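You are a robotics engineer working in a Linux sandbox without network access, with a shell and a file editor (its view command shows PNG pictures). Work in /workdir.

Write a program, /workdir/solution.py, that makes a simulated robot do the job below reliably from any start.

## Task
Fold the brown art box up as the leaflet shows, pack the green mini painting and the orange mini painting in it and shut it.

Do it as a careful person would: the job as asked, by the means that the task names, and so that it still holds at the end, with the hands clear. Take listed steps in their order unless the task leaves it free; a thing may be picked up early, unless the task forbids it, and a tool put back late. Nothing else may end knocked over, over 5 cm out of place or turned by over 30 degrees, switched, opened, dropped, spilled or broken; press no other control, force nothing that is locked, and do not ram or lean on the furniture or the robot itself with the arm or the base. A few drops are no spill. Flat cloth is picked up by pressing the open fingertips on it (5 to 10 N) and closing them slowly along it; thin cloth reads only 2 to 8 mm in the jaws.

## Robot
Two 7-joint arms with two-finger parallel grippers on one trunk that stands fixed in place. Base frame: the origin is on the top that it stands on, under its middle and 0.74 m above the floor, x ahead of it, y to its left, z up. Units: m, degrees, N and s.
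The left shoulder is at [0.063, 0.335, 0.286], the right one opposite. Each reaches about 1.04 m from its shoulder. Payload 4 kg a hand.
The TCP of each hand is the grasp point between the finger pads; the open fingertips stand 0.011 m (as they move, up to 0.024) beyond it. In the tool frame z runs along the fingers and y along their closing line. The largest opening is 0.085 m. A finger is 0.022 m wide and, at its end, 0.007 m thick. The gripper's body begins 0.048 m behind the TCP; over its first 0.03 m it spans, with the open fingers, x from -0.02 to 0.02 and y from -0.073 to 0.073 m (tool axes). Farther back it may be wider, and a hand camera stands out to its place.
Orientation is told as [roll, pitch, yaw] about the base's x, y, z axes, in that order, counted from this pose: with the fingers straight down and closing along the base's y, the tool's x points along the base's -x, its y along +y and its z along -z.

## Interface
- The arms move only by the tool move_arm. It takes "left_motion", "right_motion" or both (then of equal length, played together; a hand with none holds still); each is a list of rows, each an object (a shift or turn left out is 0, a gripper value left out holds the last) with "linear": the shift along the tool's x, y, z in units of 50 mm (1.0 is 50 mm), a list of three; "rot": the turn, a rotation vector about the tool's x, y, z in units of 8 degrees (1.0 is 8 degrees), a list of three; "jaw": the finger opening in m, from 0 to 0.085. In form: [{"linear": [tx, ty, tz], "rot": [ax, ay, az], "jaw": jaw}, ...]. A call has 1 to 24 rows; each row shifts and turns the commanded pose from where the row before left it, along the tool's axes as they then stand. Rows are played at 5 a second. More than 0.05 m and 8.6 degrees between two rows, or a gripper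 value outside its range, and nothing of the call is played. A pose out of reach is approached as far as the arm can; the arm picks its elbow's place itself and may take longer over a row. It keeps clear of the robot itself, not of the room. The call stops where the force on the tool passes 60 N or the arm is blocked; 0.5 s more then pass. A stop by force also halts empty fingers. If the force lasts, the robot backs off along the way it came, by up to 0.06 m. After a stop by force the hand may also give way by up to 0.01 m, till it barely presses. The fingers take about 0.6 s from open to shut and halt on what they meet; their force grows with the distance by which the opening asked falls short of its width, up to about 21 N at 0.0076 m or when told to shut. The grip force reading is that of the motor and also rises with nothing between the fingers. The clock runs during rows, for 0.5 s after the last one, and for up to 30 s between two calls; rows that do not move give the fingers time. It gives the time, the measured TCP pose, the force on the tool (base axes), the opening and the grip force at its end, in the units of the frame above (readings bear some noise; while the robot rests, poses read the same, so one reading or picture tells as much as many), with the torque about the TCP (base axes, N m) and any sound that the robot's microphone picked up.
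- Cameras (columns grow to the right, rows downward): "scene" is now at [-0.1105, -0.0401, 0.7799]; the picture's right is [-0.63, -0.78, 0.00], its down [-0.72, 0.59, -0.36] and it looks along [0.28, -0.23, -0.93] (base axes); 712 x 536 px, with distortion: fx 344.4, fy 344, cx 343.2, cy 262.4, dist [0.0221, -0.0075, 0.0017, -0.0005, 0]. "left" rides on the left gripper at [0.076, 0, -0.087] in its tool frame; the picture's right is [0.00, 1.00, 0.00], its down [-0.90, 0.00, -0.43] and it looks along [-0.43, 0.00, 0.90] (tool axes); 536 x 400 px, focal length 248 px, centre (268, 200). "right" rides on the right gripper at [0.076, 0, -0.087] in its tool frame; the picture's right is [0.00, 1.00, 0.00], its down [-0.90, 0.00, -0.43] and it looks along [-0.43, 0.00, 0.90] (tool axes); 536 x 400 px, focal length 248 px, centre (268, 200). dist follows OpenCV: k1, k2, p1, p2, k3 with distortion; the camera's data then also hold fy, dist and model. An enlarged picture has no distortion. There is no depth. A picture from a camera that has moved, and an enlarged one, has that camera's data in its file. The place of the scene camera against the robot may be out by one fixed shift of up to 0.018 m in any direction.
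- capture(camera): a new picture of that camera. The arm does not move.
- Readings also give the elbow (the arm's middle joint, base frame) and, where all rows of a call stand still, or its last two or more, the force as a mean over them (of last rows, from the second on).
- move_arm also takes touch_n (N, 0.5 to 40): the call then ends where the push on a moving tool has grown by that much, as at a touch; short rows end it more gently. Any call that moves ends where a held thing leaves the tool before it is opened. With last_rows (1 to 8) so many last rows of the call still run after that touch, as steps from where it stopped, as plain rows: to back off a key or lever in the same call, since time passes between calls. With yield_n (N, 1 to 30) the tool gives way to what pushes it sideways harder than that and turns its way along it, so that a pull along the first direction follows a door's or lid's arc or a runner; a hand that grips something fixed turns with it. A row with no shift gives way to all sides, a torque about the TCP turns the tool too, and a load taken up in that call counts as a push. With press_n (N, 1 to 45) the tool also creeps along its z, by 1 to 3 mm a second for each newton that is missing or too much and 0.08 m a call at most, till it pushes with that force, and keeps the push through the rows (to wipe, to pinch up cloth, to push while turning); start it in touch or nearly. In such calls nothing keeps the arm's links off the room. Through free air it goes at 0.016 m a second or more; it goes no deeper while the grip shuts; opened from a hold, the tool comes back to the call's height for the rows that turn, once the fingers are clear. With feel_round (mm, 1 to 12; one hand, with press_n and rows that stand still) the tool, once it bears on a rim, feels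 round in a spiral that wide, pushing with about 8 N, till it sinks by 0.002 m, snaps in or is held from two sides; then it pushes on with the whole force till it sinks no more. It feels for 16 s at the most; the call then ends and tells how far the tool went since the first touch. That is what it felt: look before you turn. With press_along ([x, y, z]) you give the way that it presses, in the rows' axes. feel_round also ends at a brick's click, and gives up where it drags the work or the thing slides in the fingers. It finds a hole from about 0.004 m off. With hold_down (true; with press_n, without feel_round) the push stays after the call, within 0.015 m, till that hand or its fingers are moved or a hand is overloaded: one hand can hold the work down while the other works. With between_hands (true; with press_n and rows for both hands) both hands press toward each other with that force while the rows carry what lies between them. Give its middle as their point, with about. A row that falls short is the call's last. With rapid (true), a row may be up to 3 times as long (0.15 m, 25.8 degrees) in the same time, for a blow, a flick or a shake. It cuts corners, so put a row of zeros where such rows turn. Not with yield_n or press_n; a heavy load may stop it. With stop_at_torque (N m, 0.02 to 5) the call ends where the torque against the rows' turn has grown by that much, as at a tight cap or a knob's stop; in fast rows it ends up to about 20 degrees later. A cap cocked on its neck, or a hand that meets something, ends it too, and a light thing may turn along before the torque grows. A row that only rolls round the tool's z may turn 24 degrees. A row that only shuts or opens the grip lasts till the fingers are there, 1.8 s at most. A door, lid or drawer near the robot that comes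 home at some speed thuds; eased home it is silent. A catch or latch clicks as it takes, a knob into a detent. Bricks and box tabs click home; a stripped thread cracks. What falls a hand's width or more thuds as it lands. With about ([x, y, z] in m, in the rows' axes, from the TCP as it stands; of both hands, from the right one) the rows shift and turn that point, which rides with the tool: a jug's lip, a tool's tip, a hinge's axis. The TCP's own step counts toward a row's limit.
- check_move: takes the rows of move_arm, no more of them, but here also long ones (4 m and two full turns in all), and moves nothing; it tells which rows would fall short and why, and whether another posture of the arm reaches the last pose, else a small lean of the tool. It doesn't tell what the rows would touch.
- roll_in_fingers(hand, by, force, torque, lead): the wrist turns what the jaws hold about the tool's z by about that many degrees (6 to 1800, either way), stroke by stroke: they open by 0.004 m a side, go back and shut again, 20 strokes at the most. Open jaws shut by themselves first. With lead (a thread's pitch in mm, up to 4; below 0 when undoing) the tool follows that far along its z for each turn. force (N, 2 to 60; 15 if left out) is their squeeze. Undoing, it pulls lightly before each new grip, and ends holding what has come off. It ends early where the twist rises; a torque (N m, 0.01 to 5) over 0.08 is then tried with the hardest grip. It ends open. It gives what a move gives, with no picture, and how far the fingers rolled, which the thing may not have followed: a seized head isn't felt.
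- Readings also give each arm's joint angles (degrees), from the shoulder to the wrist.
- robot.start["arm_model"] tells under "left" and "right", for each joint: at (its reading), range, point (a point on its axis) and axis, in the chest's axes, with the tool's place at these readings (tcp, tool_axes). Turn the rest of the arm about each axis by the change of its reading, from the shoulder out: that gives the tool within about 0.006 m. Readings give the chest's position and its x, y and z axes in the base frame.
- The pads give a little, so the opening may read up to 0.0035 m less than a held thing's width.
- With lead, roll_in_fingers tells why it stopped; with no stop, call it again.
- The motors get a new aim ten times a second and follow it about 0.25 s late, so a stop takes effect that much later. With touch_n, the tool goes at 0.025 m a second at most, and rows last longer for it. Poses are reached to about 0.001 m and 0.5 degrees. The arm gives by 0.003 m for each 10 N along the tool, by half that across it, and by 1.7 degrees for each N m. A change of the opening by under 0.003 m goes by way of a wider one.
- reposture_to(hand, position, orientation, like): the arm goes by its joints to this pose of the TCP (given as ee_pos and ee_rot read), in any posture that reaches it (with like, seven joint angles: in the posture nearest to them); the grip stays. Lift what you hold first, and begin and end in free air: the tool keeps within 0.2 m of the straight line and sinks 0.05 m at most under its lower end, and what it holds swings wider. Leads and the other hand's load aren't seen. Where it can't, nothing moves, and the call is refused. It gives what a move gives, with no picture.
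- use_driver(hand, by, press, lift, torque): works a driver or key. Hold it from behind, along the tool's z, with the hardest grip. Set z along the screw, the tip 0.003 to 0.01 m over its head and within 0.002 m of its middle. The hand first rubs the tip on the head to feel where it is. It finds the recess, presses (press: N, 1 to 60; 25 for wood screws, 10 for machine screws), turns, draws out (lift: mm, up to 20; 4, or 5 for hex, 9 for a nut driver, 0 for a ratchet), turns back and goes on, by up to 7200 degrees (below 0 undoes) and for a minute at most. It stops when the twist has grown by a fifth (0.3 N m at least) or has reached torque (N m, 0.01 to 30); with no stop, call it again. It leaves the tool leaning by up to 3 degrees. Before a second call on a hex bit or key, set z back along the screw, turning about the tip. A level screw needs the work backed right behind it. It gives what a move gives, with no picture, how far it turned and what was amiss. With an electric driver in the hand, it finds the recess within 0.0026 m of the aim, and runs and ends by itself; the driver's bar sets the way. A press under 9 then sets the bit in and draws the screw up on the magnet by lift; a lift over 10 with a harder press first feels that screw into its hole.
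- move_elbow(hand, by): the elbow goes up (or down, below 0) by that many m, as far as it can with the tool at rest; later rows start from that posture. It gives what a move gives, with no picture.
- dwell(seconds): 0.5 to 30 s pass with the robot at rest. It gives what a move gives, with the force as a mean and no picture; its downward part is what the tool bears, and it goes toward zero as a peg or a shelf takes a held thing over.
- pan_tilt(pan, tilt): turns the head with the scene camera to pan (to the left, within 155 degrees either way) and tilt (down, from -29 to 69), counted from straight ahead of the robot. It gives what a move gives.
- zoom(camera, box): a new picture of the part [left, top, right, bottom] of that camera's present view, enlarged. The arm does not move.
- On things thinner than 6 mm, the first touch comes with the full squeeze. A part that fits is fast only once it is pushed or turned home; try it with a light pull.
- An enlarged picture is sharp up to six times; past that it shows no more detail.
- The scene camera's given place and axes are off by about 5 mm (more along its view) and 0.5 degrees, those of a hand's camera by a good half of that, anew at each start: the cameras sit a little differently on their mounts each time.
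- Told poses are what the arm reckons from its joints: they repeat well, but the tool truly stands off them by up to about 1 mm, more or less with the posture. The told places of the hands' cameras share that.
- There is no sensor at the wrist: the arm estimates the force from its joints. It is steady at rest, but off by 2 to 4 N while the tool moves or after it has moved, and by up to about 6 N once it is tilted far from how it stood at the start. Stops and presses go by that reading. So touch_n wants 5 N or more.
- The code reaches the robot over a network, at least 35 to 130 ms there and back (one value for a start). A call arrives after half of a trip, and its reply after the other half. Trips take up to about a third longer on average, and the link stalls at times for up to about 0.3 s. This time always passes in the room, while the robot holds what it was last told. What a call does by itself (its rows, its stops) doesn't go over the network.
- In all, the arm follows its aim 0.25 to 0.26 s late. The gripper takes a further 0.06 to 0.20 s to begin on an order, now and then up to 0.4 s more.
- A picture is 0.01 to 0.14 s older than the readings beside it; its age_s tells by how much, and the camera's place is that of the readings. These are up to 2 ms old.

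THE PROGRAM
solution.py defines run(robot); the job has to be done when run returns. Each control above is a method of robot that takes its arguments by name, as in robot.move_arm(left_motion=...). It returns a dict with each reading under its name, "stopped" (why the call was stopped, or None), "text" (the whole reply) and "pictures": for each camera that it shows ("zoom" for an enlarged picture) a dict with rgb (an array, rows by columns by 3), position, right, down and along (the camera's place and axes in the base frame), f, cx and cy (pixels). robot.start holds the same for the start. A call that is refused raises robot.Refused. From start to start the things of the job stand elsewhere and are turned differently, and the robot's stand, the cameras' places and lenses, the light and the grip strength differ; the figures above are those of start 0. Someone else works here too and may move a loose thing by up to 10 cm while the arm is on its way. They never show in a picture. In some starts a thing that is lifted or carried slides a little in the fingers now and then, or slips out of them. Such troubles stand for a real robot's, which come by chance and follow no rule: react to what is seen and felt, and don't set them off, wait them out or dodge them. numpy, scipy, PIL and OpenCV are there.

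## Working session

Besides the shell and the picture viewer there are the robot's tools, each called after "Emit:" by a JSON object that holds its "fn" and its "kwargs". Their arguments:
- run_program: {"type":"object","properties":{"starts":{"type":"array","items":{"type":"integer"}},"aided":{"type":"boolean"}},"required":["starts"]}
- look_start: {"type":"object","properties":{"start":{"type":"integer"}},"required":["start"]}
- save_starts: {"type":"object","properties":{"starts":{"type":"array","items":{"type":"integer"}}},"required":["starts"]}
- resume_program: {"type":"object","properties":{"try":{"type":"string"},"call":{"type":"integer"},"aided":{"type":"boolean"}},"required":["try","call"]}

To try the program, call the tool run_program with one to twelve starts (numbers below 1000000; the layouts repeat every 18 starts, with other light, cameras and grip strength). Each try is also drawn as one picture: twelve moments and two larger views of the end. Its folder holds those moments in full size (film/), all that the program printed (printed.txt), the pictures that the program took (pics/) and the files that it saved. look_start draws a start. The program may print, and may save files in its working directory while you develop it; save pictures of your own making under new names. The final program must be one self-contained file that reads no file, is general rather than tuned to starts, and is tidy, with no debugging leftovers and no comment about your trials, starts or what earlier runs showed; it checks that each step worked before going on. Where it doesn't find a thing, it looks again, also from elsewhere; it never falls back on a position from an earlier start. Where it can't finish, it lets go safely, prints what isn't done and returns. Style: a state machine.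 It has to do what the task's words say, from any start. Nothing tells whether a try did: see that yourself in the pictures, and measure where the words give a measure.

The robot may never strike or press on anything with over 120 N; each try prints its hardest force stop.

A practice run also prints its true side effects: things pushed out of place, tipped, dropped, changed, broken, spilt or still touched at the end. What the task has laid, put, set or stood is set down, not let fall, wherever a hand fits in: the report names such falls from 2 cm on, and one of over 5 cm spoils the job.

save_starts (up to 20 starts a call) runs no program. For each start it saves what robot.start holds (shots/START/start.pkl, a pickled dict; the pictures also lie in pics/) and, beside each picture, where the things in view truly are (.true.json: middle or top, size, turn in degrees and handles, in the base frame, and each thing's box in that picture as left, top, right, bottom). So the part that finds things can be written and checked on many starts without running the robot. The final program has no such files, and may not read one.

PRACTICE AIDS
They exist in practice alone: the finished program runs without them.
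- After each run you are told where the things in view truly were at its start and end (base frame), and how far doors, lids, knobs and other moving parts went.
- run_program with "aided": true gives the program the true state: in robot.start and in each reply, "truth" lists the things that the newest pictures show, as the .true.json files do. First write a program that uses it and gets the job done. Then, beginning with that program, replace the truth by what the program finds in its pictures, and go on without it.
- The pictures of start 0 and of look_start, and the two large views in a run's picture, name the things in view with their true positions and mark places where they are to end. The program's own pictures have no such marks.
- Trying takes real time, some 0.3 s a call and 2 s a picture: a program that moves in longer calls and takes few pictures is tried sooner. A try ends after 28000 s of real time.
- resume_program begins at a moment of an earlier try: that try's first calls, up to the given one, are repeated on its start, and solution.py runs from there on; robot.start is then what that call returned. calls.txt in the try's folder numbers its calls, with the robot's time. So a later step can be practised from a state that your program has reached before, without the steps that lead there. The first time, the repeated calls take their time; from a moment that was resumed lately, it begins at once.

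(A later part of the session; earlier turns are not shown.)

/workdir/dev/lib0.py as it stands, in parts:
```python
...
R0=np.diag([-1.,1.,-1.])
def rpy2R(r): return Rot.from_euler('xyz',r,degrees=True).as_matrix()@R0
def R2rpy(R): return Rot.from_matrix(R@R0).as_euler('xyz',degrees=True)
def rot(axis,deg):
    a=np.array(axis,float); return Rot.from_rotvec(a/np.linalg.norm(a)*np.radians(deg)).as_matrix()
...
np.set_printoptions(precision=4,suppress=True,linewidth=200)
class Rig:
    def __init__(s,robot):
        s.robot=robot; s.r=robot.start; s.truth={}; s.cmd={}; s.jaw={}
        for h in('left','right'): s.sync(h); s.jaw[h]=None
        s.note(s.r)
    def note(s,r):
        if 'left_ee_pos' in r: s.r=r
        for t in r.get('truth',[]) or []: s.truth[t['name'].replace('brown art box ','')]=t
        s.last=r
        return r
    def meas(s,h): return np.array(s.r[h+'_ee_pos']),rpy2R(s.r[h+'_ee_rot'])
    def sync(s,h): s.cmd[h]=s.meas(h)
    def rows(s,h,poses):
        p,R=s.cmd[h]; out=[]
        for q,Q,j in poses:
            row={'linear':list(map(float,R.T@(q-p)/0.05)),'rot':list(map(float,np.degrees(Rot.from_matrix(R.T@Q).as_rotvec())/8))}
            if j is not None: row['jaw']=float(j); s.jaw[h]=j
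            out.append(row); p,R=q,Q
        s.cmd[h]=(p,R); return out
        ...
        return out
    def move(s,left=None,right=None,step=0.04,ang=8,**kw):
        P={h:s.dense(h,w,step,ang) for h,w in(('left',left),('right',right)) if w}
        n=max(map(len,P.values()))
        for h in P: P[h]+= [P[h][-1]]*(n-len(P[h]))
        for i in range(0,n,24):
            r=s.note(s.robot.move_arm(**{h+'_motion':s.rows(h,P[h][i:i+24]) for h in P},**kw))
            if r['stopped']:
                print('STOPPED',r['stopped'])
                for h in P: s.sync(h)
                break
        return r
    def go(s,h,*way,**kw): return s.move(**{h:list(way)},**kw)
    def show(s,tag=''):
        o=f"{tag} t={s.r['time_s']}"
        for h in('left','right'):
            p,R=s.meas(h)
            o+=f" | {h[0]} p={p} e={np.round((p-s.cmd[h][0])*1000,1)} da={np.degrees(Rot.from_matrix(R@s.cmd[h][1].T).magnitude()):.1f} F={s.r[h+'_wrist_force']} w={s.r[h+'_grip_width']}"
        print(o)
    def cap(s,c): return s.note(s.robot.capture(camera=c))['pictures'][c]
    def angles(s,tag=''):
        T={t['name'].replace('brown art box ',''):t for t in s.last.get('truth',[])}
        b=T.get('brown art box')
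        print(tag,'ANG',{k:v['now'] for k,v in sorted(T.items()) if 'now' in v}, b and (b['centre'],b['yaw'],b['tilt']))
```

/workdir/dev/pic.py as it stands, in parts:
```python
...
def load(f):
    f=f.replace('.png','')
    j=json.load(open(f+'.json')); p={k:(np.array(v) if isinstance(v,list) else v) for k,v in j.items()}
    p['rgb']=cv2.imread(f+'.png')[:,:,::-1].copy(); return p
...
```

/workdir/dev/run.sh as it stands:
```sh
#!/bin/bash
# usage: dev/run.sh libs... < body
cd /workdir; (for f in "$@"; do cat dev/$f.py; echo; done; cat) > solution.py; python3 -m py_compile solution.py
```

View /tmp/a.png

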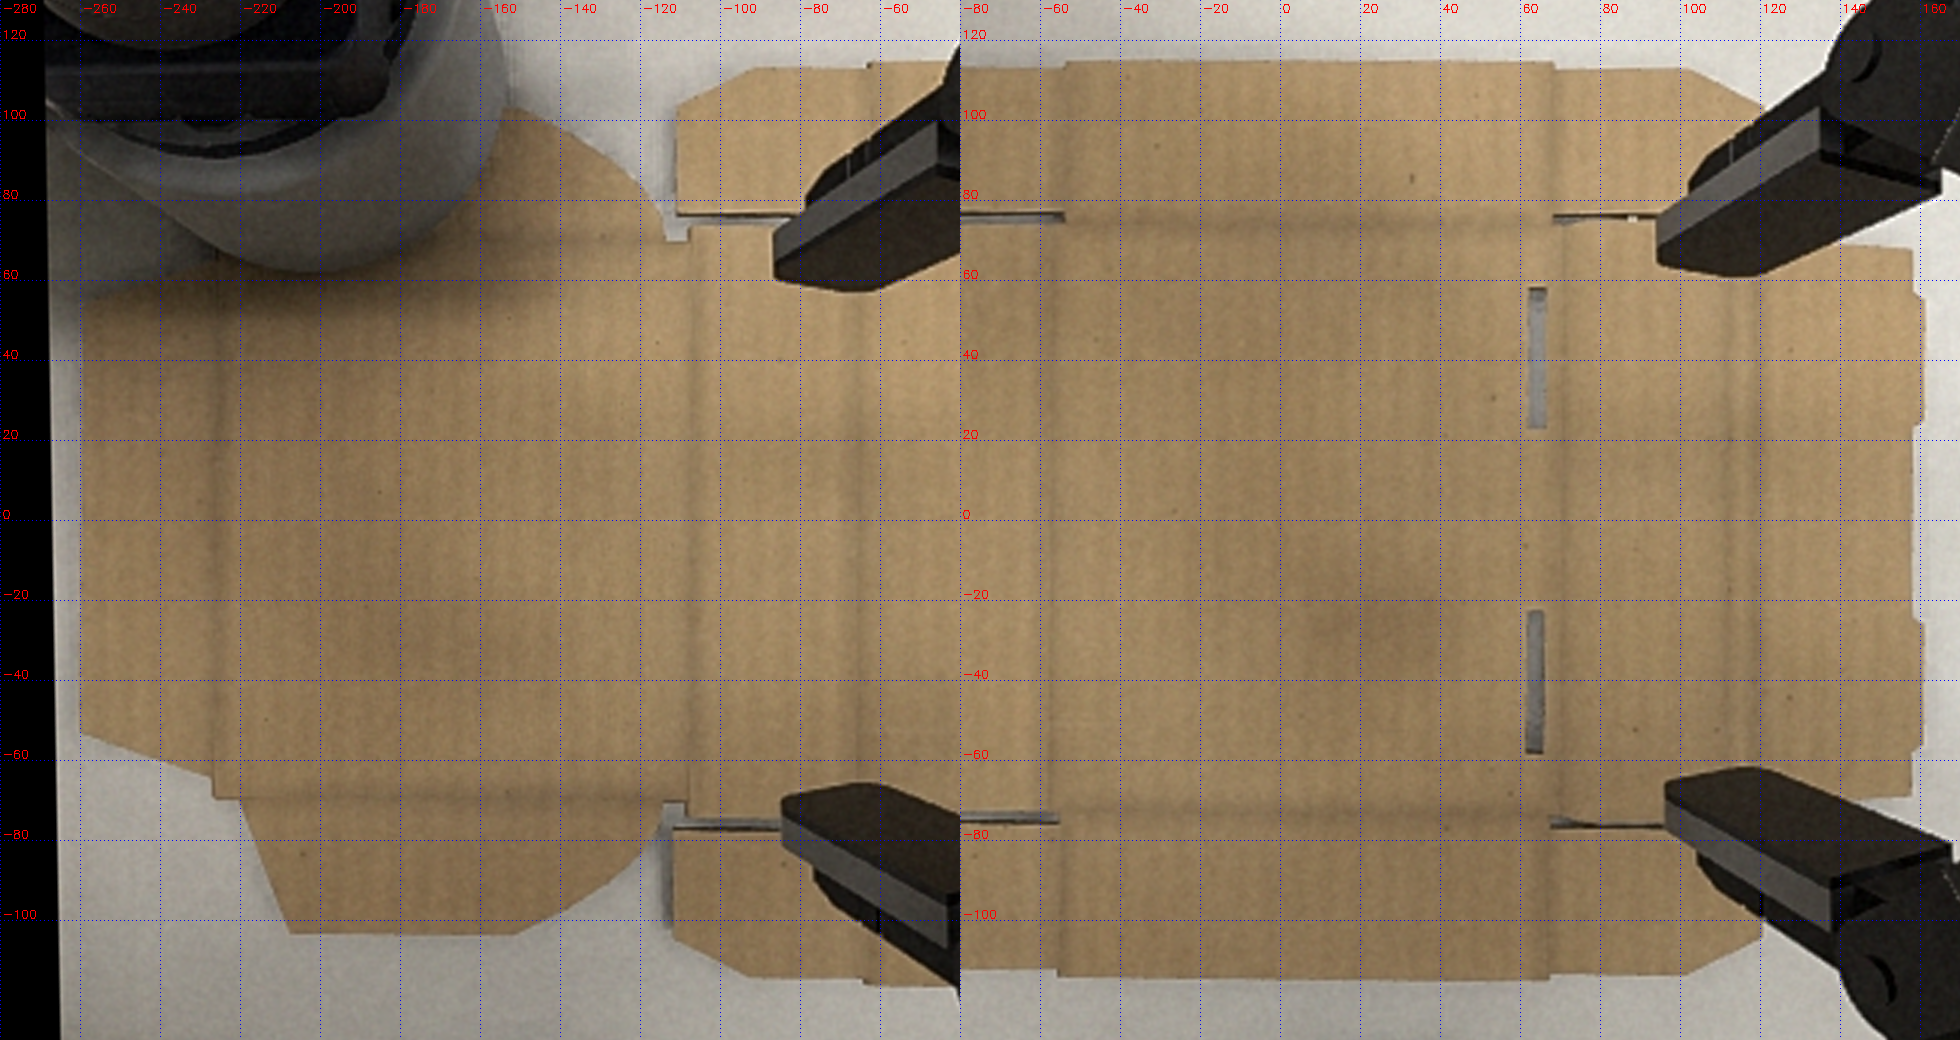

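```bash
cd /workdir; cat > dev/kin.py <<'E'
import numpy as np
from scipy.spatial.transform import Rotation as Rot
def _rod(a,t):
    K=np.array([[0,-a[2],a[1]],[a[2],0,-a[0]],[-a[1],a[0],0]]); return np.eye(3)+np.sin(t)*K+(1-np.cos(t))*K@K
class Arm:
    def __init__(s,m,chest):
        s.at=np.radians(m['at']); s.lim=np.radians(m['range']); s.pt=np.array(m['point'])+chest
        s.ax=np.array(m['axis']); s.ax/=np.linalg.norm(s.ax,axis=1)[:,None]
        s.tcp=np.array(m['tcp'])+chest; s.R=Rot.from_matrix(np.array(m['tool_axes']).T).as_matrix()
    def fk(s,q):
        R=np.eye(3); t=np.zeros(3); P=[];A=[]
        for i in range(7):
            P.append(R@s.pt[i]+t); A.append(R@s.ax[i])
            Q=_rod(s.ax[i],q[i]-s.at[i]); t=t+R@(s.pt[i]-Q@s.pt[i]); R=R@Q
        return R@s.tcp+t,R@s.R,np.array(P),np.array(A)
    def ik(s,p,R,q0,n=60,up=0.3):
        q=np.array(q0,float)
        for it in range(n):
            t,Q,P,A=s.fk(q)
            e=np.r_[p-t,0.3*Rot.from_matrix(R@Q.T).as_rotvec()]
            J=np.vstack([np.cross(A,t-P).T,0.3*A.T])
            Ji=J.T@np.linalg.inv(J@J.T+1e-4*np.eye(6))
            g=np.r_[np.cross(A[:3],P[3]-P[:3])[:,2],0,0,0,0]*up*5*(it<n-10)
            dq=Ji@e+(np.eye(7)-Ji@J)@g
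            q+=dq*min(1,0.4/max(1e-9,abs(dq).max()))
        t,Q,P,A=s.fk(q)
        err=np.linalg.norm(p-t)+0.3*Rot.from_matrix(R@Q.T).magnitude()
        q=(q+np.pi)%(2*np.pi)-np.pi
        return q,err,P
E
python3 - <<'E'
import sys,pickle; sys.path.insert(0,'/workdir/dev')
from kin import *; from lib0 import *
d=pickle.load(open('/workdir/shots/10/start.pkl','rb'))
A={h:Arm(d['arm_model'][h],np.array(d['chest position'])) for h in('left','right')}
for h in A:
    t,R,P,Ax=A[h].fk(np.zeros(7)); print(h,t,R,P,Ax,sep='\n')
for h,p,r in[('right',[.206,-.118,.011],[0,0,90]),('right',[.3,-.15,.011],[0,0,90]),('right',[.3,-.15,.011],[0,0,180]),('left',[.3,-.03,.02],[0,0,-90]),('left',[.3,-.03,.02],[0,0,0]),('left',[.3,-.03,.02],[0,0,180])]:
    q,e,P=A[h].ik(np.array(p),rpy2R(r),A[h].at); print(h,p,r,np.degrees(q).round(),e,P[3])
E
```

```text
left
[0.06   0.3285 1.3306]
[[-1.      0.0001 -0.0001]
 [-0.0001 -1.     -0.0001]
 [-0.0001 -0.0001  1.    ]]
[[0.06   0.3299 0.1576]
 [0.06   0.3353 0.2859]
 [0.06   0.3416 0.4963]
 [0.0599 0.3353 0.7067]
 [0.06   0.3289 0.9151]
 [0.06   0.3287 1.0211]
 [0.06   0.3285 1.1885]]
[[ 0.      0.     -1.    ]
 [-0.      1.      0.    ]
 [-0.      0.      1.    ]
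 [-0.      1.     -0.    ]
 [-0.     -0.      1.    ]
 [-0.0001  1.      0.    ]
 [-0.0001 -0.0001  1.    ]]
right
[ 0.0601 -0.3287  1.3305]
[[-1.     -0.0002  0.0001]
 [ 0.0002 -1.     -0.    ]
 [ 0.0001 -0.      1.    ]]
[[ 0.06   -0.3301  0.1576]
 [ 0.06   -0.3355  0.2859]
 [ 0.06   -0.3418  0.4963]
 [ 0.06   -0.3355  0.7067]
 [ 0.06   -0.329   0.9152]
 [ 0.06   -0.3289  1.021 ]
 [ 0.06   -0.3287  1.1885]]
[[ 0.      0.      1.    ]
 [-0.      1.      0.    ]
 [-0.     -0.     -1.    ]
 [ 0.0001  1.     -0.    ]
 [ 0.     -0.     -1.    ]
 [ 0.0001  1.     -0.0001]
 [-0.      0.     -1.    ]]
right [0.206, -0.118, 0.011] [0, 0, 90] [  54.   34.   -1.  142.   11.    4. -156.] 2.3777411455351564e-16 [ 0.2029 -0.1416  0.634 ]
right [0.3, -0.15, 0.011] [0, 0, 90] [  35.   35.   -2.  134.    6.   11. -133.] 5.286376024421283e-16 [ 0.2617 -0.1943  0.6294]
right [0.3, -0.15, 0.011] [0, 0, 180] [ 45.  35.  11. 135. -32.  12.  -4.] 2.7850969747135954e-16 [ 0.2367 -0.1607  0.6283]
left [0.3, -0.03, 0.02] [0, 0, -90] [  56.   41.   -1.  109.    1.   30. -147.] 2.643697055453401e-16 [0.2211 0.1044 0.6026]
left [0.3, -0.03, 0.02] [0, 0, 0] [ 57.  41.   1. 109.  -2.  30. 125.] 2.1444107121661217e-16 [0.2153 0.1006 0.6028]
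left [0.3, -0.03, 0.02] [0, 0, 180] [ 54.  41.  -3. 109.   4.  30. -60.] 3.2040350137838006e-16 [0.2271 0.1083 0.6023]
```

```bash
cd /workdir; cat >> dev/lib0.py <<'E'
class Frame:
    def __init__(s,c,yaw): s.c=np.array([c[0],c[1],0.]); s.yaw=yaw; s.R=rot(Z,yaw)
    def p(s,x,y,z): return s.c+s.R@np.array([x,y,z])/1000
    def inv(s,p): return s.R.T@(np.array(p)-s.c)*1000
    def ori(s,cam,lean=0,toward=0):
        "camera side at azimuth cam; hand leans (wrist) toward azimuth toward"
        t=np.radians(toward)
        return s.R@rot([-np.sin(t),np.cos(t),0],lean)@rot(Z,cam+180)@R0
def tip(p,R,j=None,off=(0,0,24)):
    return (np.array(p)-R@np.array(off)/1000,R,j)
def tframe(g):
    b=g.truth['brown art box']; T=g.truth
    return Frame(b['centre'],b['yaw']-90)
def repo(g,h,pose,like=None):
    kw={} if like is None else {'like':[float(x) for x in like]}
    r=g.note(g.robot.reposture_to(hand=h,position=[float(x) for x in pose[0]],orientation=[float(x) for x in R2rpy(pose[1])],**kw))
    g.cmd[h]=(np.array(pose[0]),pose[1]); return r
E
dev/run.sh lib0 <<'E'
def run(robot):
    g=Rig(robot); B=tframe(g)
    R=B.ori(-80); L=B.ori(90)
    repo(g,'right',(B.p(10,0,150),R),[50,25,0,130,0,20,-150]); print(g.r['right_joint angles']); g.show()
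    repo(g,'left',([0.29,0.05,0.2],L),[50,25,0,110,0,40,-140]); print(g.r['left_joint angles']); g.show()
    g.go('right',(B.p(10,0,20),R,0.085)); g.show()
    for z in(15,14,13,12,11,10):
        g.go('right',(B.p(10,0,z),R)); g.show(z)
    g.go('right',(B.p(95,0,10),R),step=0.01); g.show('drag')
    g.go('right',(B.p(95,0,100),R)); g.cap('right'); g.angles()
E
```

```text
(no output)
```

Emit:
{"fn": "run_program", "kwargs": {"starts": [10], "aided": true}}

```text
start 10: the program ran to its end; ended at 28 s after 12 calls; force stops 0; side effects: none; picture: runs/005_start10/film.png
truly, at the start (base frame, m): brown art box middle [0.206, -0.118, 0.002], turned 89.0 degrees; green mini painting middle [0.229, -0.307, 0.008], turned 177.0 degrees; brown art box inside top [0.204, -0.118, 0.003], turned 89.0 degrees; orange mini painting middle [0.141, 0.145, 0.008], turned 171.0 degrees; brown art box right front ear middle [0.298, -0.022, 0.002], turned to -0.0 degrees (shut 90.0, open 0.0); brown art box inner wall middle [0.344, -0.121, 0.002], turned to 0.0 degrees (shut 90.0, open 0.0); brown art box wall top middle [0.319, -0.12, 0.002], turned to -0.0 degrees (shut 90.0, open 0.0); brown art box front wall middle [0.294, -0.12, 0.002], turned to -0.0 degrees (shut 90.0, open 0.0); brown art box right side middle [0.208, -0.02, 0.002], turned to 0.0 degrees (shut 90.0, open 0.0); brown art box left front ear middle [0.295, -0.218, 0.002], turned to -0.0 degrees (shut 90.0, open 0.0); brown art box left side middle [0.204, -0.216, 0.002], turned to 0.0 degrees (shut 90.0, open 0.0); brown art box right back ear middle [0.12, -0.019, 0.002], turned to 0.0 degrees (shut 90.0, open 0.0); brown art box back wall middle [0.118, -0.116, 0.002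], turned to -0.0 degrees (shut 90.0, open 0.0); brown art box left back ear middle [0.117, -0.214, 0.002], turned to 0.0 degrees (shut 90.0, open 0.0); brown art box right lid wing middle [0.034, -0.027, 0.002], turned to 0.0 degrees (shut 90.0, open 0.0); brown art box lid middle [0.035, -0.115, 0.002], turned to -0.0 degrees (shut 90.0, open 0.0)
truly, at the end (base frame, m): brown art box middle [0.261, -0.12, 0.002], turned 89.0 degrees; green mini painting middle [0.229, -0.307, 0.008], turned 177.0 degrees; brown art box inside top [0.259, -0.12, 0.003], turned 89.0 degrees; orange mini painting middle [0.141, 0.145, 0.008], turned 171.0 degrees; brown art box front wall middle [0.349, -0.122, 0.002], turned to -0.0 degrees (shut 90.0, open 0.0); brown art box wall top middle [0.374, -0.123, 0.002], turned to 0.2 degrees (shut 90.0, open 0.0); brown art box inner wall middle [0.398, -0.123, 0.002], turned to 0.1 degrees (shut 90.0, open 0.0); brown art box right side middle [0.263, -0.022, 0.002], turned to 0.3 degrees (shut 90.0, open 0.0); brown art box left side middle [0.259, -0.219, 0.002], turned to 0.2 degrees (shut 90.0, open 0.0); brown art box right front ear middle [0.353, -0.024, 0.002], turned to 0.0 degrees (shut 90.0, open 0.0); brown art box left front ear middle [0.349, -0.22, 0.002], turned to 0.0 degrees (shut 90.0, open 0.0); brown art box back wall middle [0.172, -0.118, 0.002], turned to 0.0 degrees (shut 90.0, open 0.0); brown art box right back ear middle [0.175, -0.021, 0.002], turned to 0.2 degrees (shut 90.0, open 0.0); brown art box left back ear middle [0.171, -0.216, 0.002], turned to 0.2 degrees (shut 90.0, open 0.0); brown art box lid middle [0.089, -0.117, 0.002], turned to -0.0 degrees (shut 90.0, open 0.0); brown art box right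 lid wing middle [0.089, -0.029, 0.002], turned to 0.0 degrees (shut 90.0, open 0.0)
truly, parts that move: brown art box right front ear turns from 90 (shut) to 0 (open) degrees: -0 at the start, -0 to -0 on the way, 0 at the end; brown art box inner wall turns from 90 (shut) to 0 (open) degrees: 0 at the start, 0 to 0.1 on the way, 0.1 at the end; brown art box wall top turns from 90 (shut) to 0 (open) degrees: -0 at the start, -0 to 0.2 on the way, 0.2 at the end; brown art box front wall turns from 90 (shut) to 0 (open) degrees: -0 at the start, -0 to -0 on the way, -0 at the end; brown art box right side turns from 90 (shut) to 0 (open) degrees: 0 at the start, 0 to 0.3 on the way, 0.3 at the end; brown art box left front ear turns from 90 (shut) to 0 (open) degrees: -0 at the start, -0 to -0 on the way, 0 at the end; brown art box left side turns from 90 (shut) to 0 (open) degrees: 0 at the start, 0 to 0.2 on the way, 0.2 at the end; brown art box right back ear turns from 90 (shut) to 0 (open) degrees: 0 at the start, 0 to 0.2 on the way, 0.2 at the end
[50.4, 8.7, -3.7, 131.9, 1.2, 39.5, -136.0]
 t=4.2 | l p=[ 0.3749 -0.0307  0.2428] e=[0. 0. 0.] da=0.0 F=[-1.0, -0.2, 0.7] w=0.0853 | r p=[ 0.2154 -0.118   0.1499] e=[-0.6  0.2 -0.1] da=0.2 F=[0.1, -0.6, 2.5] w=0.0853
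[62.5, 14.8, 15.1, 111.3, -4.7, 54.6, -134.4]
 t=18.2 | l p=[0.2904 0.0497 0.1999] e=[ 0.4 -0.3 -0.1] da=0.2 F=[0.3, -0.1, 1.6] w=0.0853 | r p=[ 0.2159 -0.118   0.15  ] e=[-0.1  0.2  0. ] da=0.2 F=[-0.4, -0.2, 2.1] w=0.0853
 t=19.6 | l p=[0.2903 0.0497 0.1999] e=[ 0.3 -0.3 -0.1] da=0.2 F=[0.3, -0.7, 1.6] w=0.0853 | r p=[ 0.2163 -0.1184  0.0197] e=[ 0.3 -0.2 -0.3] da=0.2 F=[-1.1, -0.1, 3.3] w=0.0853
15 t=20.4 | l p=[0.2903 0.0496 0.1998] e=[ 0.3 -0.4 -0.2] da=0.2 F=[0.3, -0.6, 1.6] w=0.0853 | r p=[ 0.2161 -0.1181  0.0145] e=[ 0.1  0.1 -0.5] da=0.2 F=[-0.4, 0.1, 3.4] w=0.0853
14 t=21.2 | l p=[0.2903 0.0497 0.1998] e=[ 0.3 -0.3 -0.2] da=0.2 F=[0.5, -0.5, 1.5] w=0.0853 | r p=[ 0.2159 -0.1182  0.0139] e=[-0.1 -0.  -0.1] da=0.2 F=[-0.1, 0.2, 3.7] w=0.0853
13 t=21.9 | l p=[0.2903 0.0497 0.1998] e=[ 0.3 -0.3 -0.2] da=0.2 F=[0.6, -0.5, 1.5] w=0.0853 | r p=[ 0.216  -0.1182  0.0136] e=[ 0.  -0.   0.6] da=0.2 F=[0.0, 0.6, 6.1] w=0.0853
12 t=22.7 | l p=[0.2903 0.0497 0.1998] e=[ 0.3 -0.3 -0.2] da=0.2 F=[0.6, -0.7, 1.7] w=0.0853 | r p=[ 0.2159 -0.1182  0.0136] e=[-0.1 -0.   1.6] da=0.2 F=[-0.2, 0.4, 9.7] w=0.0853
11 t=23.5 | l p=[0.2903 0.0497 0.1998] e=[ 0.3 -0.3 -0.2] da=0.2 F=[0.5, -0.8, 1.7] w=0.0853 | r p=[ 0.2159 -0.1182  0.0135] e=[-0.1 -0.   2.5] da=0.2 F=[-0.3, -0.2, 12.6] w=0.0856
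10 t=24.2 | l p=[0.2903 0.0497 0.1998] e=[ 0.3 -0.3 -0.2] da=0.2 F=[0.6, -0.9, 1.6] w=0.0853 | r p=[ 0.216  -0.1182  0.0134] e=[ 0.  -0.   3.4] da=0.2 F=[-0.2, -0.4, 15.2] w=0.0856
drag t=26.6 | l p=[0.2903 0.0497 0.1999] e=[ 0.3 -0.3 -0.1] da=0.2 F=[0.1, -0.4, 1.5] w=0.0853 | r p=[ 0.2989 -0.119   0.0134] e=[-2.1  0.7  3.4] da=0.3 F=[-6.6, -0.1, 8.8] w=0.0861
 ANG {'back wall': 0.0, 'front wall': -0.0, 'inner wall': 0.1, 'left back ear': 0.2, 'left front ear': 0.0, 'left side': 0.2, 'lid': -0.0, 'right back ear': 0.2, 'right front ear': 0.0, 'right lid wing': 0.0, 'right side': 0.3, 'wall top': 0.2} ([0.261, -0.12, 0.002], 89.0, 0)
```

```bash
cd /workdir; dev/run.sh lib0 <<'E'
def run(robot):
    g=Rig(robot); B=Frame([0.261,-0.120],-1.1)
    R=B.ori(-80,10,-45); R=B.ori(-90,15,-90); L=B.ori(90)
    g.move(right=[(B.p(10,-45,40),R,0.085),(B.p(10,-45,12),R)],left=[tip(B.p(0,130,60),L,0.0),tip(B.p(0,136,10),L)]); g.show()
    g.go('right',(B.p(10,-45,10),R)); g.show()
    for z in(4,2,1,0.5):
        g.go('left',tip(B.p(0,136,z),L)); g.show(z)
    for y in(132,131,130,129,128):
        g.go('left',tip(B.p(0,y,0.5),L)); g.show(y)
    for y,z in((127.5,3),(127,6),(125,10),(120,16),(110,22),(100,25),(87.5,25)):
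        g.go('left',tip(B.p(0,y,z),L)); g.show((y,z)); g.cap('left'); g.angles()
    g.go('left',tip(B.p(0,135,25),L),step=0.01); g.show(); g.cap('left'); g.angles()
E
cat > dev/pr.sh <<'E'
#!/bin/bash
d=$(ls -d /workdir/runs/* | tail -1); echo $d; cat $d/printed.txt | cut -c1-${1:-330}
E
chmod +x dev/pr.sh
```

```text
(no output)
```

Emit:
{"fn": "resume_program", "kwargs": {"try": "005_start10", "call": 12, "aided": true}}

```text
start 10: the program ran to its end; ended at 46 s after 27 calls; force stops 0; side effects: none; picture: runs/006_start10/film.png
truly, at the start (base frame, m): brown art box middle [0.206, -0.118, 0.002], turned 89.0 degrees; green mini painting middle [0.229, -0.307, 0.008], turned 177.0 degrees; brown art box inside top [0.204, -0.118, 0.003], turned 89.0 degrees; orange mini painting middle [0.141, 0.145, 0.008], turned 171.0 degrees; brown art box right front ear middle [0.298, -0.022, 0.002], turned to -0.0 degrees (shut 90.0, open 0.0); brown art box inner wall middle [0.344, -0.121, 0.002], turned to 0.0 degrees (shut 90.0, open 0.0); brown art box wall top middle [0.319, -0.12, 0.002], turned to -0.0 degrees (shut 90.0, open 0.0); brown art box front wall middle [0.294, -0.12, 0.002], turned to -0.0 degrees (shut 90.0, open 0.0); brown art box right side middle [0.208, -0.02, 0.002], turned to 0.0 degrees (shut 90.0, open 0.0); brown art box left front ear middle [0.295, -0.218, 0.002], turned to -0.0 degrees (shut 90.0, open 0.0); brown art box left side middle [0.204, -0.216, 0.002], turned to 0.0 degrees (shut 90.0, open 0.0); brown art box right back ear middle [0.12, -0.019, 0.002], turned to 0.0 degrees (shut 90.0, open 0.0); brown art box back wall middle [0.118, -0.116, 0.002], turned to -0.0 degrees (shut 90.0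, open 0.0); brown art box left back ear middle [0.117, -0.214, 0.002], turned to 0.0 degrees (shut 90.0, open 0.0); brown art box right lid wing middle [0.034, -0.027, 0.002], turned to 0.0 degrees (shut 90.0, open 0.0); brown art box lid middle [0.035, -0.115, 0.002], turned to -0.0 degrees (shut 90.0, open 0.0)
truly, at the end (base frame, m): brown art box middle [0.261, -0.12, 0.002], turned 89.0 degrees; green mini painting middle [0.229, -0.307, 0.008], turned 177.0 degrees; brown art box inside top [0.259, -0.12, 0.003], turned 89.0 degrees; orange mini painting middle [0.141, 0.145, 0.008], turned 171.0 degrees; brown art box left side middle [0.259, -0.219, 0.002], turned to 0.2 degrees (shut 90.0, open 0.0); brown art box front wall middle [0.349, -0.122, 0.002], turned to -0.0 degrees (shut 90.0, open 0.0); brown art box left front ear middle [0.349, -0.22, 0.002], turned to 0.0 degrees (shut 90.0, open 0.0); brown art box wall top middle [0.374, -0.123, 0.002], turned to 0.2 degrees (shut 90.0, open 0.0); brown art box back wall middle [0.172, -0.118, 0.002], turned to 0.0 degrees (shut 90.0, open 0.0); brown art box left back ear middle [0.171, -0.216, 0.002], turned to 0.2 degrees (shut 90.0, open 0.0); brown art box right side middle [0.263, -0.022, 0.002], turned to 0.3 degrees (shut 90.0, open 0.0); brown art box inner wall middle [0.398, -0.123, 0.002], turned to 0.1 degrees (shut 90.0, open 0.0); brown art box right front ear middle [0.353, -0.024, 0.002], turned to 0.0 degrees (shut 90.0, open 0.0); brown art box right back ear middle [0.175, -0.021, 0.002], turned to 0.2 degrees (shut 90.0, open 0.0); brown art box lid middle [0.089, -0.117, 0.002], turned to -0.0 degrees (shut 90.0, open 0.0); brown art box left lid wing middle [0.085, -0.205, 0.002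], turned to 0.1 degrees (shut 90.0, open 0.0)
truly, parts that move: brown art box right front ear turns from 90 (shut) to 0 (open) degrees: -0 at the start, -0 to -0 on the way, 0 at the end; brown art box inner wall turns from 90 (shut) to 0 (open) degrees: 0 at the start, 0 to 0.1 on the way, 0.1 at the end; brown art box wall top turns from 90 (shut) to 0 (open) degrees: -0 at the start, -0 to 0.2 on the way, 0.2 at the end; brown art box front wall turns from 90 (shut) to 0 (open) degrees: -0 at the start, -0 to -0 on the way, -0 at the end; brown art box right side turns from 90 (shut) to 0 (open) degrees: 0 at the start, 0 to 0.3 on the way, 0.3 at the end; brown art box left front ear turns from 90 (shut) to 0 (open) degrees: -0 at the start, -0 to -0 on the way, 0 at the end; brown art box left side turns from 90 (shut) to 0 (open) degrees: 0 at the start, 0 to 0.2 on the way, 0.2 at the end; brown art box right back ear turns from 90 (shut) to 0 (open) degrees: 0 at the start, 0 to 0.2 on the way, 0.2 at the end
'left front ear': 0.0, 'left lid wing': 0.1, 'left side': 0.2, 'lid': -0.0, 'right back ear': 0.2, 'right front ear': 0.0, 'right side': 0.3, 'wall top': 0.2} ([0.261, -0.12, 0.002], 89.0, 0)
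(120, 16) t=41.6 | l p=[0.2699 0.0042 0.1193] e=[ 6.6  4.2 79.3] da=0.2 F=[-3.0, 0.5, 1.2] w=0.0 | r p=[ 0.2727 -0.1615  0.0417] e=[ 2.6  3.7 31.7] da=1.2 F=[-1.5, -1.5, 1.4] w=0.0853
 ANG {'back wall': 0.0, 'front wall': -0.0, 'inner wall': 0.1, 'left back ear': 0.2, 'left front ear': 0.0, 'left lid wing': 0.1, 'left side': 0.2, 'lid': -0.0, 'right back ear': 0.2, 'right front ear': 0.0, 'right side': 0.3, 'wall top': 0.2} ([0.261, -0.12, 0.002], 89.0, 0)
(110, 22) t=42.5 | l p=[ 0.2688 -0.006   0.1256] e=[ 5.7  4.  79.6] da=0.2 F=[-1.0, 1.3, 0.1] w=0.0 | r p=[ 0.2727 -0.1615  0.0417] e=[ 2.6  3.7 31.7] da=1.2 F=[-1.4, -1.6, 1.4] w=0.0853
 ANG {'back wall': 0.0, 'front wall': -0.0, 'inner wall': 0.1, 'left back ear': 0.2, 'left front ear': 0.0, 'left lid wing': 0.1, 'left side': 0.2, 'lid': -0.0, 'right back ear': 0.2, 'right front ear': 0.0, 'right side': 0.3, 'wall top': 0.2} ([0.261, -0.12, 0.002], 89.0, 0)
(100, 25) t=43.3 | l p=[ 0.2691 -0.0158  0.1277] e=[ 6.2  4.2 78.7] da=0.1 F=[-2.4, 0.1, 1.5] w=0.0 | r p=[ 0.2727 -0.1615  0.0417] e=[ 2.6  3.7 31.7] da=1.2 F=[-1.6, -1.5, 1.5] w=0.0853
 ANG {'back wall': 0.0, 'front wall': -0.0, 'inner wall': 0.1, 'left back ear': 0.2, 'left front ear': 0.0, 'left lid wing': 0.1, 'left side': 0.2, 'lid': -0.0, 'right back ear': 0.2, 'right front ear': 0.0, 'right side': 0.3, 'wall top': 0.2} ([0.261, -0.12, 0.002], 89.0, 0)
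(87.5, 25) t=44.2 | l p=[ 0.2687 -0.0287  0.128 ] e=[ 6.   3.8 79. ] da=0.1 F=[-2.0, -0.8, 1.1] w=0.0 | r p=[ 0.2727 -0.1615  0.0417] e=[ 2.6  3.7 31.7] da=1.2 F=[-1.6, -1.4, 1.5] w=0.0853
 ANG {'back wall': 0.0, 'front wall': -0.0, 'inner wall': 0.1, 'left back ear': 0.2, 'left front ear': 0.0, 'left lid wing': 0.1, 'left side': 0.2, 'lid': -0.0, 'right back ear': 0.2, 'right front ear': 0.0, 'right side': 0.3, 'wall top': 0.2} ([0.261, -0.12, 0.002], 89.0, 0)
 t=45.8 | l p=[0.2699 0.0191 0.1281] e=[ 6.3  4.1 79.1] da=0.2 F=[-0.7, -0.5, 1.3] w=0.0 | r p=[ 0.2727 -0.1615  0.0417] e=[ 2.6  3.7 31.7] da=1.2 F=[-1.4, -1.1, 1.2] w=0.0853
 ANG {'back wall': 0.0, 'front wall': -0.0, 'inner wall': 0.1, 'left back ear': 0.2, 'left front ear': 0.0, 'left lid wing': 0.1, 'left side': 0.2, 'lid': -0.0, 'right back ear': 0.2, 'right front ear': 0.0, 'right side': 0.3, 'wall top': 0.2} ([0.261, -0.12, 0.002], 89.0, 0)
```

```bash
cd /workdir; dev/pr.sh 260 | head -8; cat runs/006_start10/calls.txt | sed -n 10,18p
```

```text
/workdir/runs/006_start10
 t=30.2 | l p=[0.2699 0.0204 0.1128] e=[ 6.3  4.4 78.8] da=0.1 F=[-1.5, 0.6, 0.1] w=0.0 | r p=[ 0.2725 -0.1615  0.0437] e=[ 2.4  3.7 31.7] da=1.2 F=[-0.9, -1.3, 1.3] w=0.0853
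 t=31.0 | l p=[0.2699 0.0203 0.113 ] e=[ 6.3  4.3 79. ] da=0.2 F=[-1.6, 0.6, 0.4] w=0.0 | r p=[ 0.2729 -0.1614  0.0417] e=[ 2.8  3.8 31.7] da=1.2 F=[-1.2, -1.8, 1.8] w=0.0853
4 t=31.8 | l p=[0.2699 0.0201 0.1074] e=[ 6.3  4.1 79.4] da=0.2 F=[-0.9, -0.1, 0.7] w=0.0 | r p=[ 0.2727 -0.1615  0.0417] e=[ 2.6  3.7 31.7] da=1.2 F=[-1.0, -1.8, 1.6] w=0.0853
2 t=32.5 | l p=[0.27   0.0201 0.1051] e=[ 6.4  4.1 79.1] da=0.2 F=[-1.3, 0.4, 0.3] w=0.0 | r p=[ 0.2727 -0.1615  0.0417] e=[ 2.6  3.7 31.7] da=1.2 F=[-1.2, -1.9, 1.4] w=0.0853
1 t=33.3 | l p=[0.2699 0.0203 0.104 ] e=[ 6.3  4.3 79. ] da=0.2 F=[-0.8, 0.4, 0.7] w=0.0 | r p=[ 0.2727 -0.1615  0.0417] e=[ 2.6  3.7 31.7] da=1.2 F=[-1.2, -1.9, 1.4] w=0.0853
0.5 t=34.1 | l p=[0.27   0.0202 0.1041] e=[ 6.4  4.2 79.6] da=0.2 F=[-0.9, 0.5, 0.7] w=0.0 | r p=[ 0.2727 -0.1615  0.0417] e=[ 2.6  3.7 31.7] da=1.2 F=[-1.1, -1.9, 1.4] w=0.0853
132 t=34.9 | l p=[0.2696 0.016  0.103 ] e=[ 6.1  4.  78.5] da=0.1 F=[-2.5, 0.1, 1.7] w=0.0 | r p=[ 0.2727 -0.1615  0.0417] e=[ 2.6  3.7 31.7] da=1.2 F=[-1.1, -1.8, 1.4] w=0.0853
10 26.6 s move_arm
11 27.8 s move_arm
12 27.9 s capture
13 30.2 s move_arm
14 31.0 s move_arm
15 31.8 s move_arm
16 32.5 s move_arm
17 33.3 s move_arm
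18 34.1 s move_arm
```

```bash
cd /workdir; python3 - <<'E'
s=open('dev/lib0.py').read()
s=s.replace("""        s.last=r
""","""        s.last=r
        for l in r['text'].split('\\n'):
            if l and l.split(':')[0] not in r and l!='taken': print('  >>',l)
        for k in r:
            if k not in KNOWN and not k.startswith(('left_','right_','left joints','right joints')): print('  >>>',k,r[k])
""").replace("class Rig:","KNOWN={'stopped','text','time_s','pictures','truth','chest position','chest axes','head pan, tilt','arm_model'}\nclass Rig:")
s+='''
def chk(g,**way):
    sv=dict(g.cmd),dict(g.jaw)
    P={h:[(np.array(w[0]),w[1],None) for w in way[h]] for h in way}
    r=g.robot.check_move(**{h+'_motion':g.rows(h,P[h]) for h in P})
    g.cmd,g.jaw=sv
    return r['text']
'''
open('dev/lib0.py','w').write(s)
E
dev/run.sh lib0 <<'E'
def run(robot):
    g=Rig(robot); B=Frame([0.261,-0.120],-1.1)
    R=B.ori(-90,15,-90); L=B.ori(90)
    print(chk(g,right=[(B.p(10,-45,12),R)],left=[tip(B.p(0,136,10),L)]))
    print(chk(g,right=[(B.p(10,-45,12),R)]))
    print(chk(g,left=[tip(B.p(0,136,10),L)]))
    r=g.move(right=[(B.p(10,-45,40),R,0.085),(B.p(10,-45,12),R)],left=[tip(B.p(0,130,60),L,0.0),tip(B.p(0,136,10),L)]); g.show()
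    print(r['text'])
E
```

```text
(no output)
```

Emit:
{"fn": "resume_program", "kwargs": {"try": "005_start10", "call": 12, "aided": true}}

```text
start 10: the program ran to its end; ended at 30 s after 4 calls; force stops 0; side effects: none; picture: runs/007_start10/film.png
truly, at the start (base frame, m): brown art box middle [0.206, -0.118, 0.002], turned 89.0 degrees; green mini painting middle [0.229, -0.307, 0.008], turned 177.0 degrees; brown art box inside top [0.204, -0.118, 0.003], turned 89.0 degrees; orange mini painting middle [0.141, 0.145, 0.008], turned 171.0 degrees; brown art box right front ear middle [0.298, -0.022, 0.002], turned to -0.0 degrees (shut 90.0, open 0.0); brown art box inner wall middle [0.344, -0.121, 0.002], turned to 0.0 degrees (shut 90.0, open 0.0); brown art box wall top middle [0.319, -0.12, 0.002], turned to -0.0 degrees (shut 90.0, open 0.0); brown art box front wall middle [0.294, -0.12, 0.002], turned to -0.0 degrees (shut 90.0, open 0.0); brown art box right side middle [0.208, -0.02, 0.002], turned to 0.0 degrees (shut 90.0, open 0.0); brown art box left front ear middle [0.295, -0.218, 0.002], turned to -0.0 degrees (shut 90.0, open 0.0); brown art box left side middle [0.204, -0.216, 0.002], turned to 0.0 degrees (shut 90.0, open 0.0); brown art box right back ear middle [0.12, -0.019, 0.002], turned to 0.0 degrees (shut 90.0, open 0.0); brown art box back wall middle [0.118, -0.116, 0.002], turned to -0.0 degrees (shut 90.0, open 0.0); brown art box left back ear middle [0.117, -0.214, 0.002], turned to 0.0 degrees (shut 90.0, open 0.0); brown art box right lid wing middle [0.034, -0.027, 0.002], turned to 0.0 degrees (shut 90.0, open 0.0); brown art box lid middle [0.035, -0.115, 0.002], turned to -0.0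 degrees (shut 90.0, open 0.0)
truly, at the end (base frame, m): brown art box middle [0.261, -0.12, 0.002], turned 89.0 degrees; green mini painting middle [0.229, -0.307, 0.008], turned 177.0 degrees; brown art box inside top [0.259, -0.12, 0.003], turned 89.0 degrees; orange mini painting middle [0.141, 0.145, 0.008], turned 171.0 degrees; brown art box left side middle [0.259, -0.219, 0.002], turned to 0.2 degrees (shut 90.0, open 0.0); brown art box front wall middle [0.349, -0.122, 0.002], turned to -0.0 degrees (shut 90.0, open 0.0); brown art box left front ear middle [0.349, -0.22, 0.002], turned to 0.0 degrees (shut 90.0, open 0.0); brown art box back wall middle [0.172, -0.118, 0.002], turned to 0.0 degrees (shut 90.0, open 0.0); brown art box wall top middle [0.374, -0.123, 0.002], turned to 0.2 degrees (shut 90.0, open 0.0); brown art box right side middle [0.263, -0.022, 0.002], turned to 0.3 degrees (shut 90.0, open 0.0); brown art box left back ear middle [0.171, -0.216, 0.002], turned to 0.2 degrees (shut 90.0, open 0.0); brown art box inner wall middle [0.398, -0.123, 0.002], turned to 0.1 degrees (shut 90.0, open 0.0); brown art box right front ear middle [0.353, -0.024, 0.002], turned to 0.0 degrees (shut 90.0, open 0.0); brown art box right back ear middle [0.175, -0.021, 0.002], turned to 0.2 degrees (shut 90.0, open 0.0); brown art box lid middle [0.089, -0.117, 0.002], turned to -0.0 degrees (shut 90.0, open 0.0); brown art box left lid wing middle [0.085, -0.205, 0.002], turned to 0.1 degrees (shut 90.0, open 0.0)
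truly, parts that move: brown art box right front ear turns from 90 (shut) to 0 (open) degrees: -0 at the start, -0 to -0 on the way, 0 at the end; brown art box inner wall turns from 90 (shut) to 0 (open) degrees: 0 at the start, 0 to 0.1 on the way, 0.1 at the end; brown art box wall top turns from 90 (shut) to 0 (open) degrees: -0 at the start, -0 to 0.2 on the way, 0.2 at the end; brown art box front wall turns from 90 (shut) to 0 (open) degrees: -0 at the start, -0 to -0 on the way, -0 at the end; brown art box right side turns from 90 (shut) to 0 (open) degrees: 0 at the start, 0 to 0.3 on the way, 0.3 at the end; brown art box left front ear turns from 90 (shut) to 0 (open) degrees: -0 at the start, -0 to -0 on the way, 0 at the end; brown art box left side turns from 90 (shut) to 0 (open) degrees: 0 at the start, 0 to 0.2 on the way, 0.2 at the end; brown art box right back ear turns from 90 (shut) to 0 (open) degrees: 0 at the start, 0 to 0.2 on the way, 0.2 at the end
  >>> taken 
right hand would fall short: row 1 (row 1: joint 4 at its end (1 is at the shoulder); short by 0.013 m and 2.0 degrees; no clear posture reaches the last pose from here; it does with the tool turned by [-15.0, 0.0, 0.0] degrees about the base axes)
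right hand would fall short: row 1 (row 1: joint 4 at its end (1 is at the shoulder); short by 0.012 m and 2.0 degrees; no clear posture reaches the last pose from here; it does with the tool turned by [-15.0, 0.0, 0.0] degrees about the base axes)
every row is in reach
  >>> right hand out of reach, approached as far as the arm can row 3 (row 3: joint 4 at its end (1 is at the shoulder); short by 0.005 m and 1.0 degrees)
 t=30.0 | l p=[0.2692 0.0207 0.1129] e=[ 5.6  4.7 78.9] da=0.3 F=[-2.3, -0.2, 0.5] w=0.0 | r p=[ 0.2726 -0.1617  0.043 ] e=[ 2.5  3.5 31. ] da=1.0 F=[-0.3, -1.0, 1.5] w=0.0853
time_s: 30.0
left_ee_pos: [0.2692, 0.0207, 0.1129]
left_ee_rot: [0.2, 0.2, -91.2]
left_wrist_force: [-2.3, -0.2, 0.5]
left_ft_torque: [0.04, -0.36, 0.03]
left_grip_width: 0.0
left_grasp_force: 17.0
left_joint angles: [65.4, 24.9, 12.6, 116.8, -7.9, 39.1, -136.7]
left_elbow: [0.1389, 0.17, 0.667]
right_ee_pos: [0.2726, -0.1617, 0.043]
right_ee_rot: [0.2, -14.2, 89.5]
right_wrist_force: [-0.3, -1.0, 1.5]
right_ft_torque: [0.02, -0.04, 0.13]
right_grip_width: 0.0853
right_grasp_force: 0.0
right_joint angles: [4.1, 31.4, -25.3, 145.1, -9.7, -0.1, -106.1]
right_elbow: [0.2771, -0.3209, 0.646]
right hand out of reach, approached as far as the arm can: row 3 (row 3: joint 4 at its end (1 is at the shoulder); short by 0.005 m and 1.0 degrees)
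left joints allow a turn about the tool's z of: [360.0, -90.0]
right joints allow a turn about the tool's z of: [130.0, -360.0]
chest position: [0.0, -0.0001, 0.2859]
chest axes: [[1.0, 0.0, 0.0], [0.0, 1.0, 0.0], [0.0, 0.0, 1.0]]
head pan, tilt: [-3.9, 67.3]
```

```bash
cd /workdir; python3 - <<'E'
s=open('dev/lib0.py').read()
s=s.replace("""            if r['stopped']:
                print('STOPPED',r['stopped'])
""","""            if r['stopped'] or 'out of reach' in r['text']:
                print('STOPPED',r['stopped'])
                if 'touch_n' not in kw and not soft: raise RuntimeError('stopped')
""").replace("step=0.04,ang=8,**kw","step=0.04,ang=8,soft=False,**kw").replace("KNOWN={","KNOWN={'taken',")
s=s.replace("""        for l in r['text'].split('\\n'):
            if l and l.split(':')[0] not in r and l!='taken': print('  >>',l)
""","""        for l in r['text'].split('\\n'):
            if l and l.split(':')[0] not in r and l!='taken' and 'cx and cy' not in l: print('  >>',l)
""")
s=s.replace("""    def show(s,tag=''):
        o=f"{tag} t={s.r['time_s']}"
        for h in('left','right'):
            p,R=s.meas(h)
            o+=f" | {h[0]} p={p} e=""","""    def show(s,tag='',hs=('left','right')):
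        o=f"{tag}"
        for h in hs:
            p,R=s.meas(h)
            o+=f" | {h[0]} e=""")
s=s.replace("""{k:v['now'] for k,v in sorted(T.items()) if 'now' in v}""","""' '.join(f"{''.join(w[0] for w in k.split())}={v['now']}" for k,v in sorted(T.items()) if 'now' in v and abs(v['now'])>0.5)""")
s+='''
def low(R,hx=11,hy=7.3):
    "how far the lowest corner of the shut fingertip lies under the tip's middle (mm)"
    return abs(R[2,0])*hx+abs(R[2,1])*hy
'''
open('dev/lib0.py','w').write(s)
E
dev/run.sh lib0 <<'E'
def run(robot):
    g=Rig(robot); B=Frame([0.261,-0.120],-1.1)
    R=B.ori(-120,25,-30); L=B.ori(90); zr=3+low(R)
    g.move(right=[tip(B.p(20,-40,40),R,0.0),tip(B.p(20,-40,zr+2),R)],left=[tip(B.p(0,130,60),L,0.0),tip(B.p(0,136,10),L)]); g.show()
    g.go('right',tip(B.p(20,-40,zr-3),R)); g.show()
    for z in(4,2,1,0.5):
        g.go('left',tip(B.p(0,136,z),L)); g.show(z)
    for y in(132,131,130,129,128):
        g.go('left',tip(B.p(0,y,0.5),L)); g.show(y)
    for y,z in((127.5,3),(127,6),(125,10),(120,16),(110,22),(100,25),(87.5,25)):
        g.go('left',tip(B.p(0,y,z),L)); g.show((y,z)); g.cap('left'); g.angles()
    g.go('left',tip(B.p(0,135,25),L),step=0.01); g.show(); g.cap('left'); g.angles()
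E
```

```text
(no output)
```

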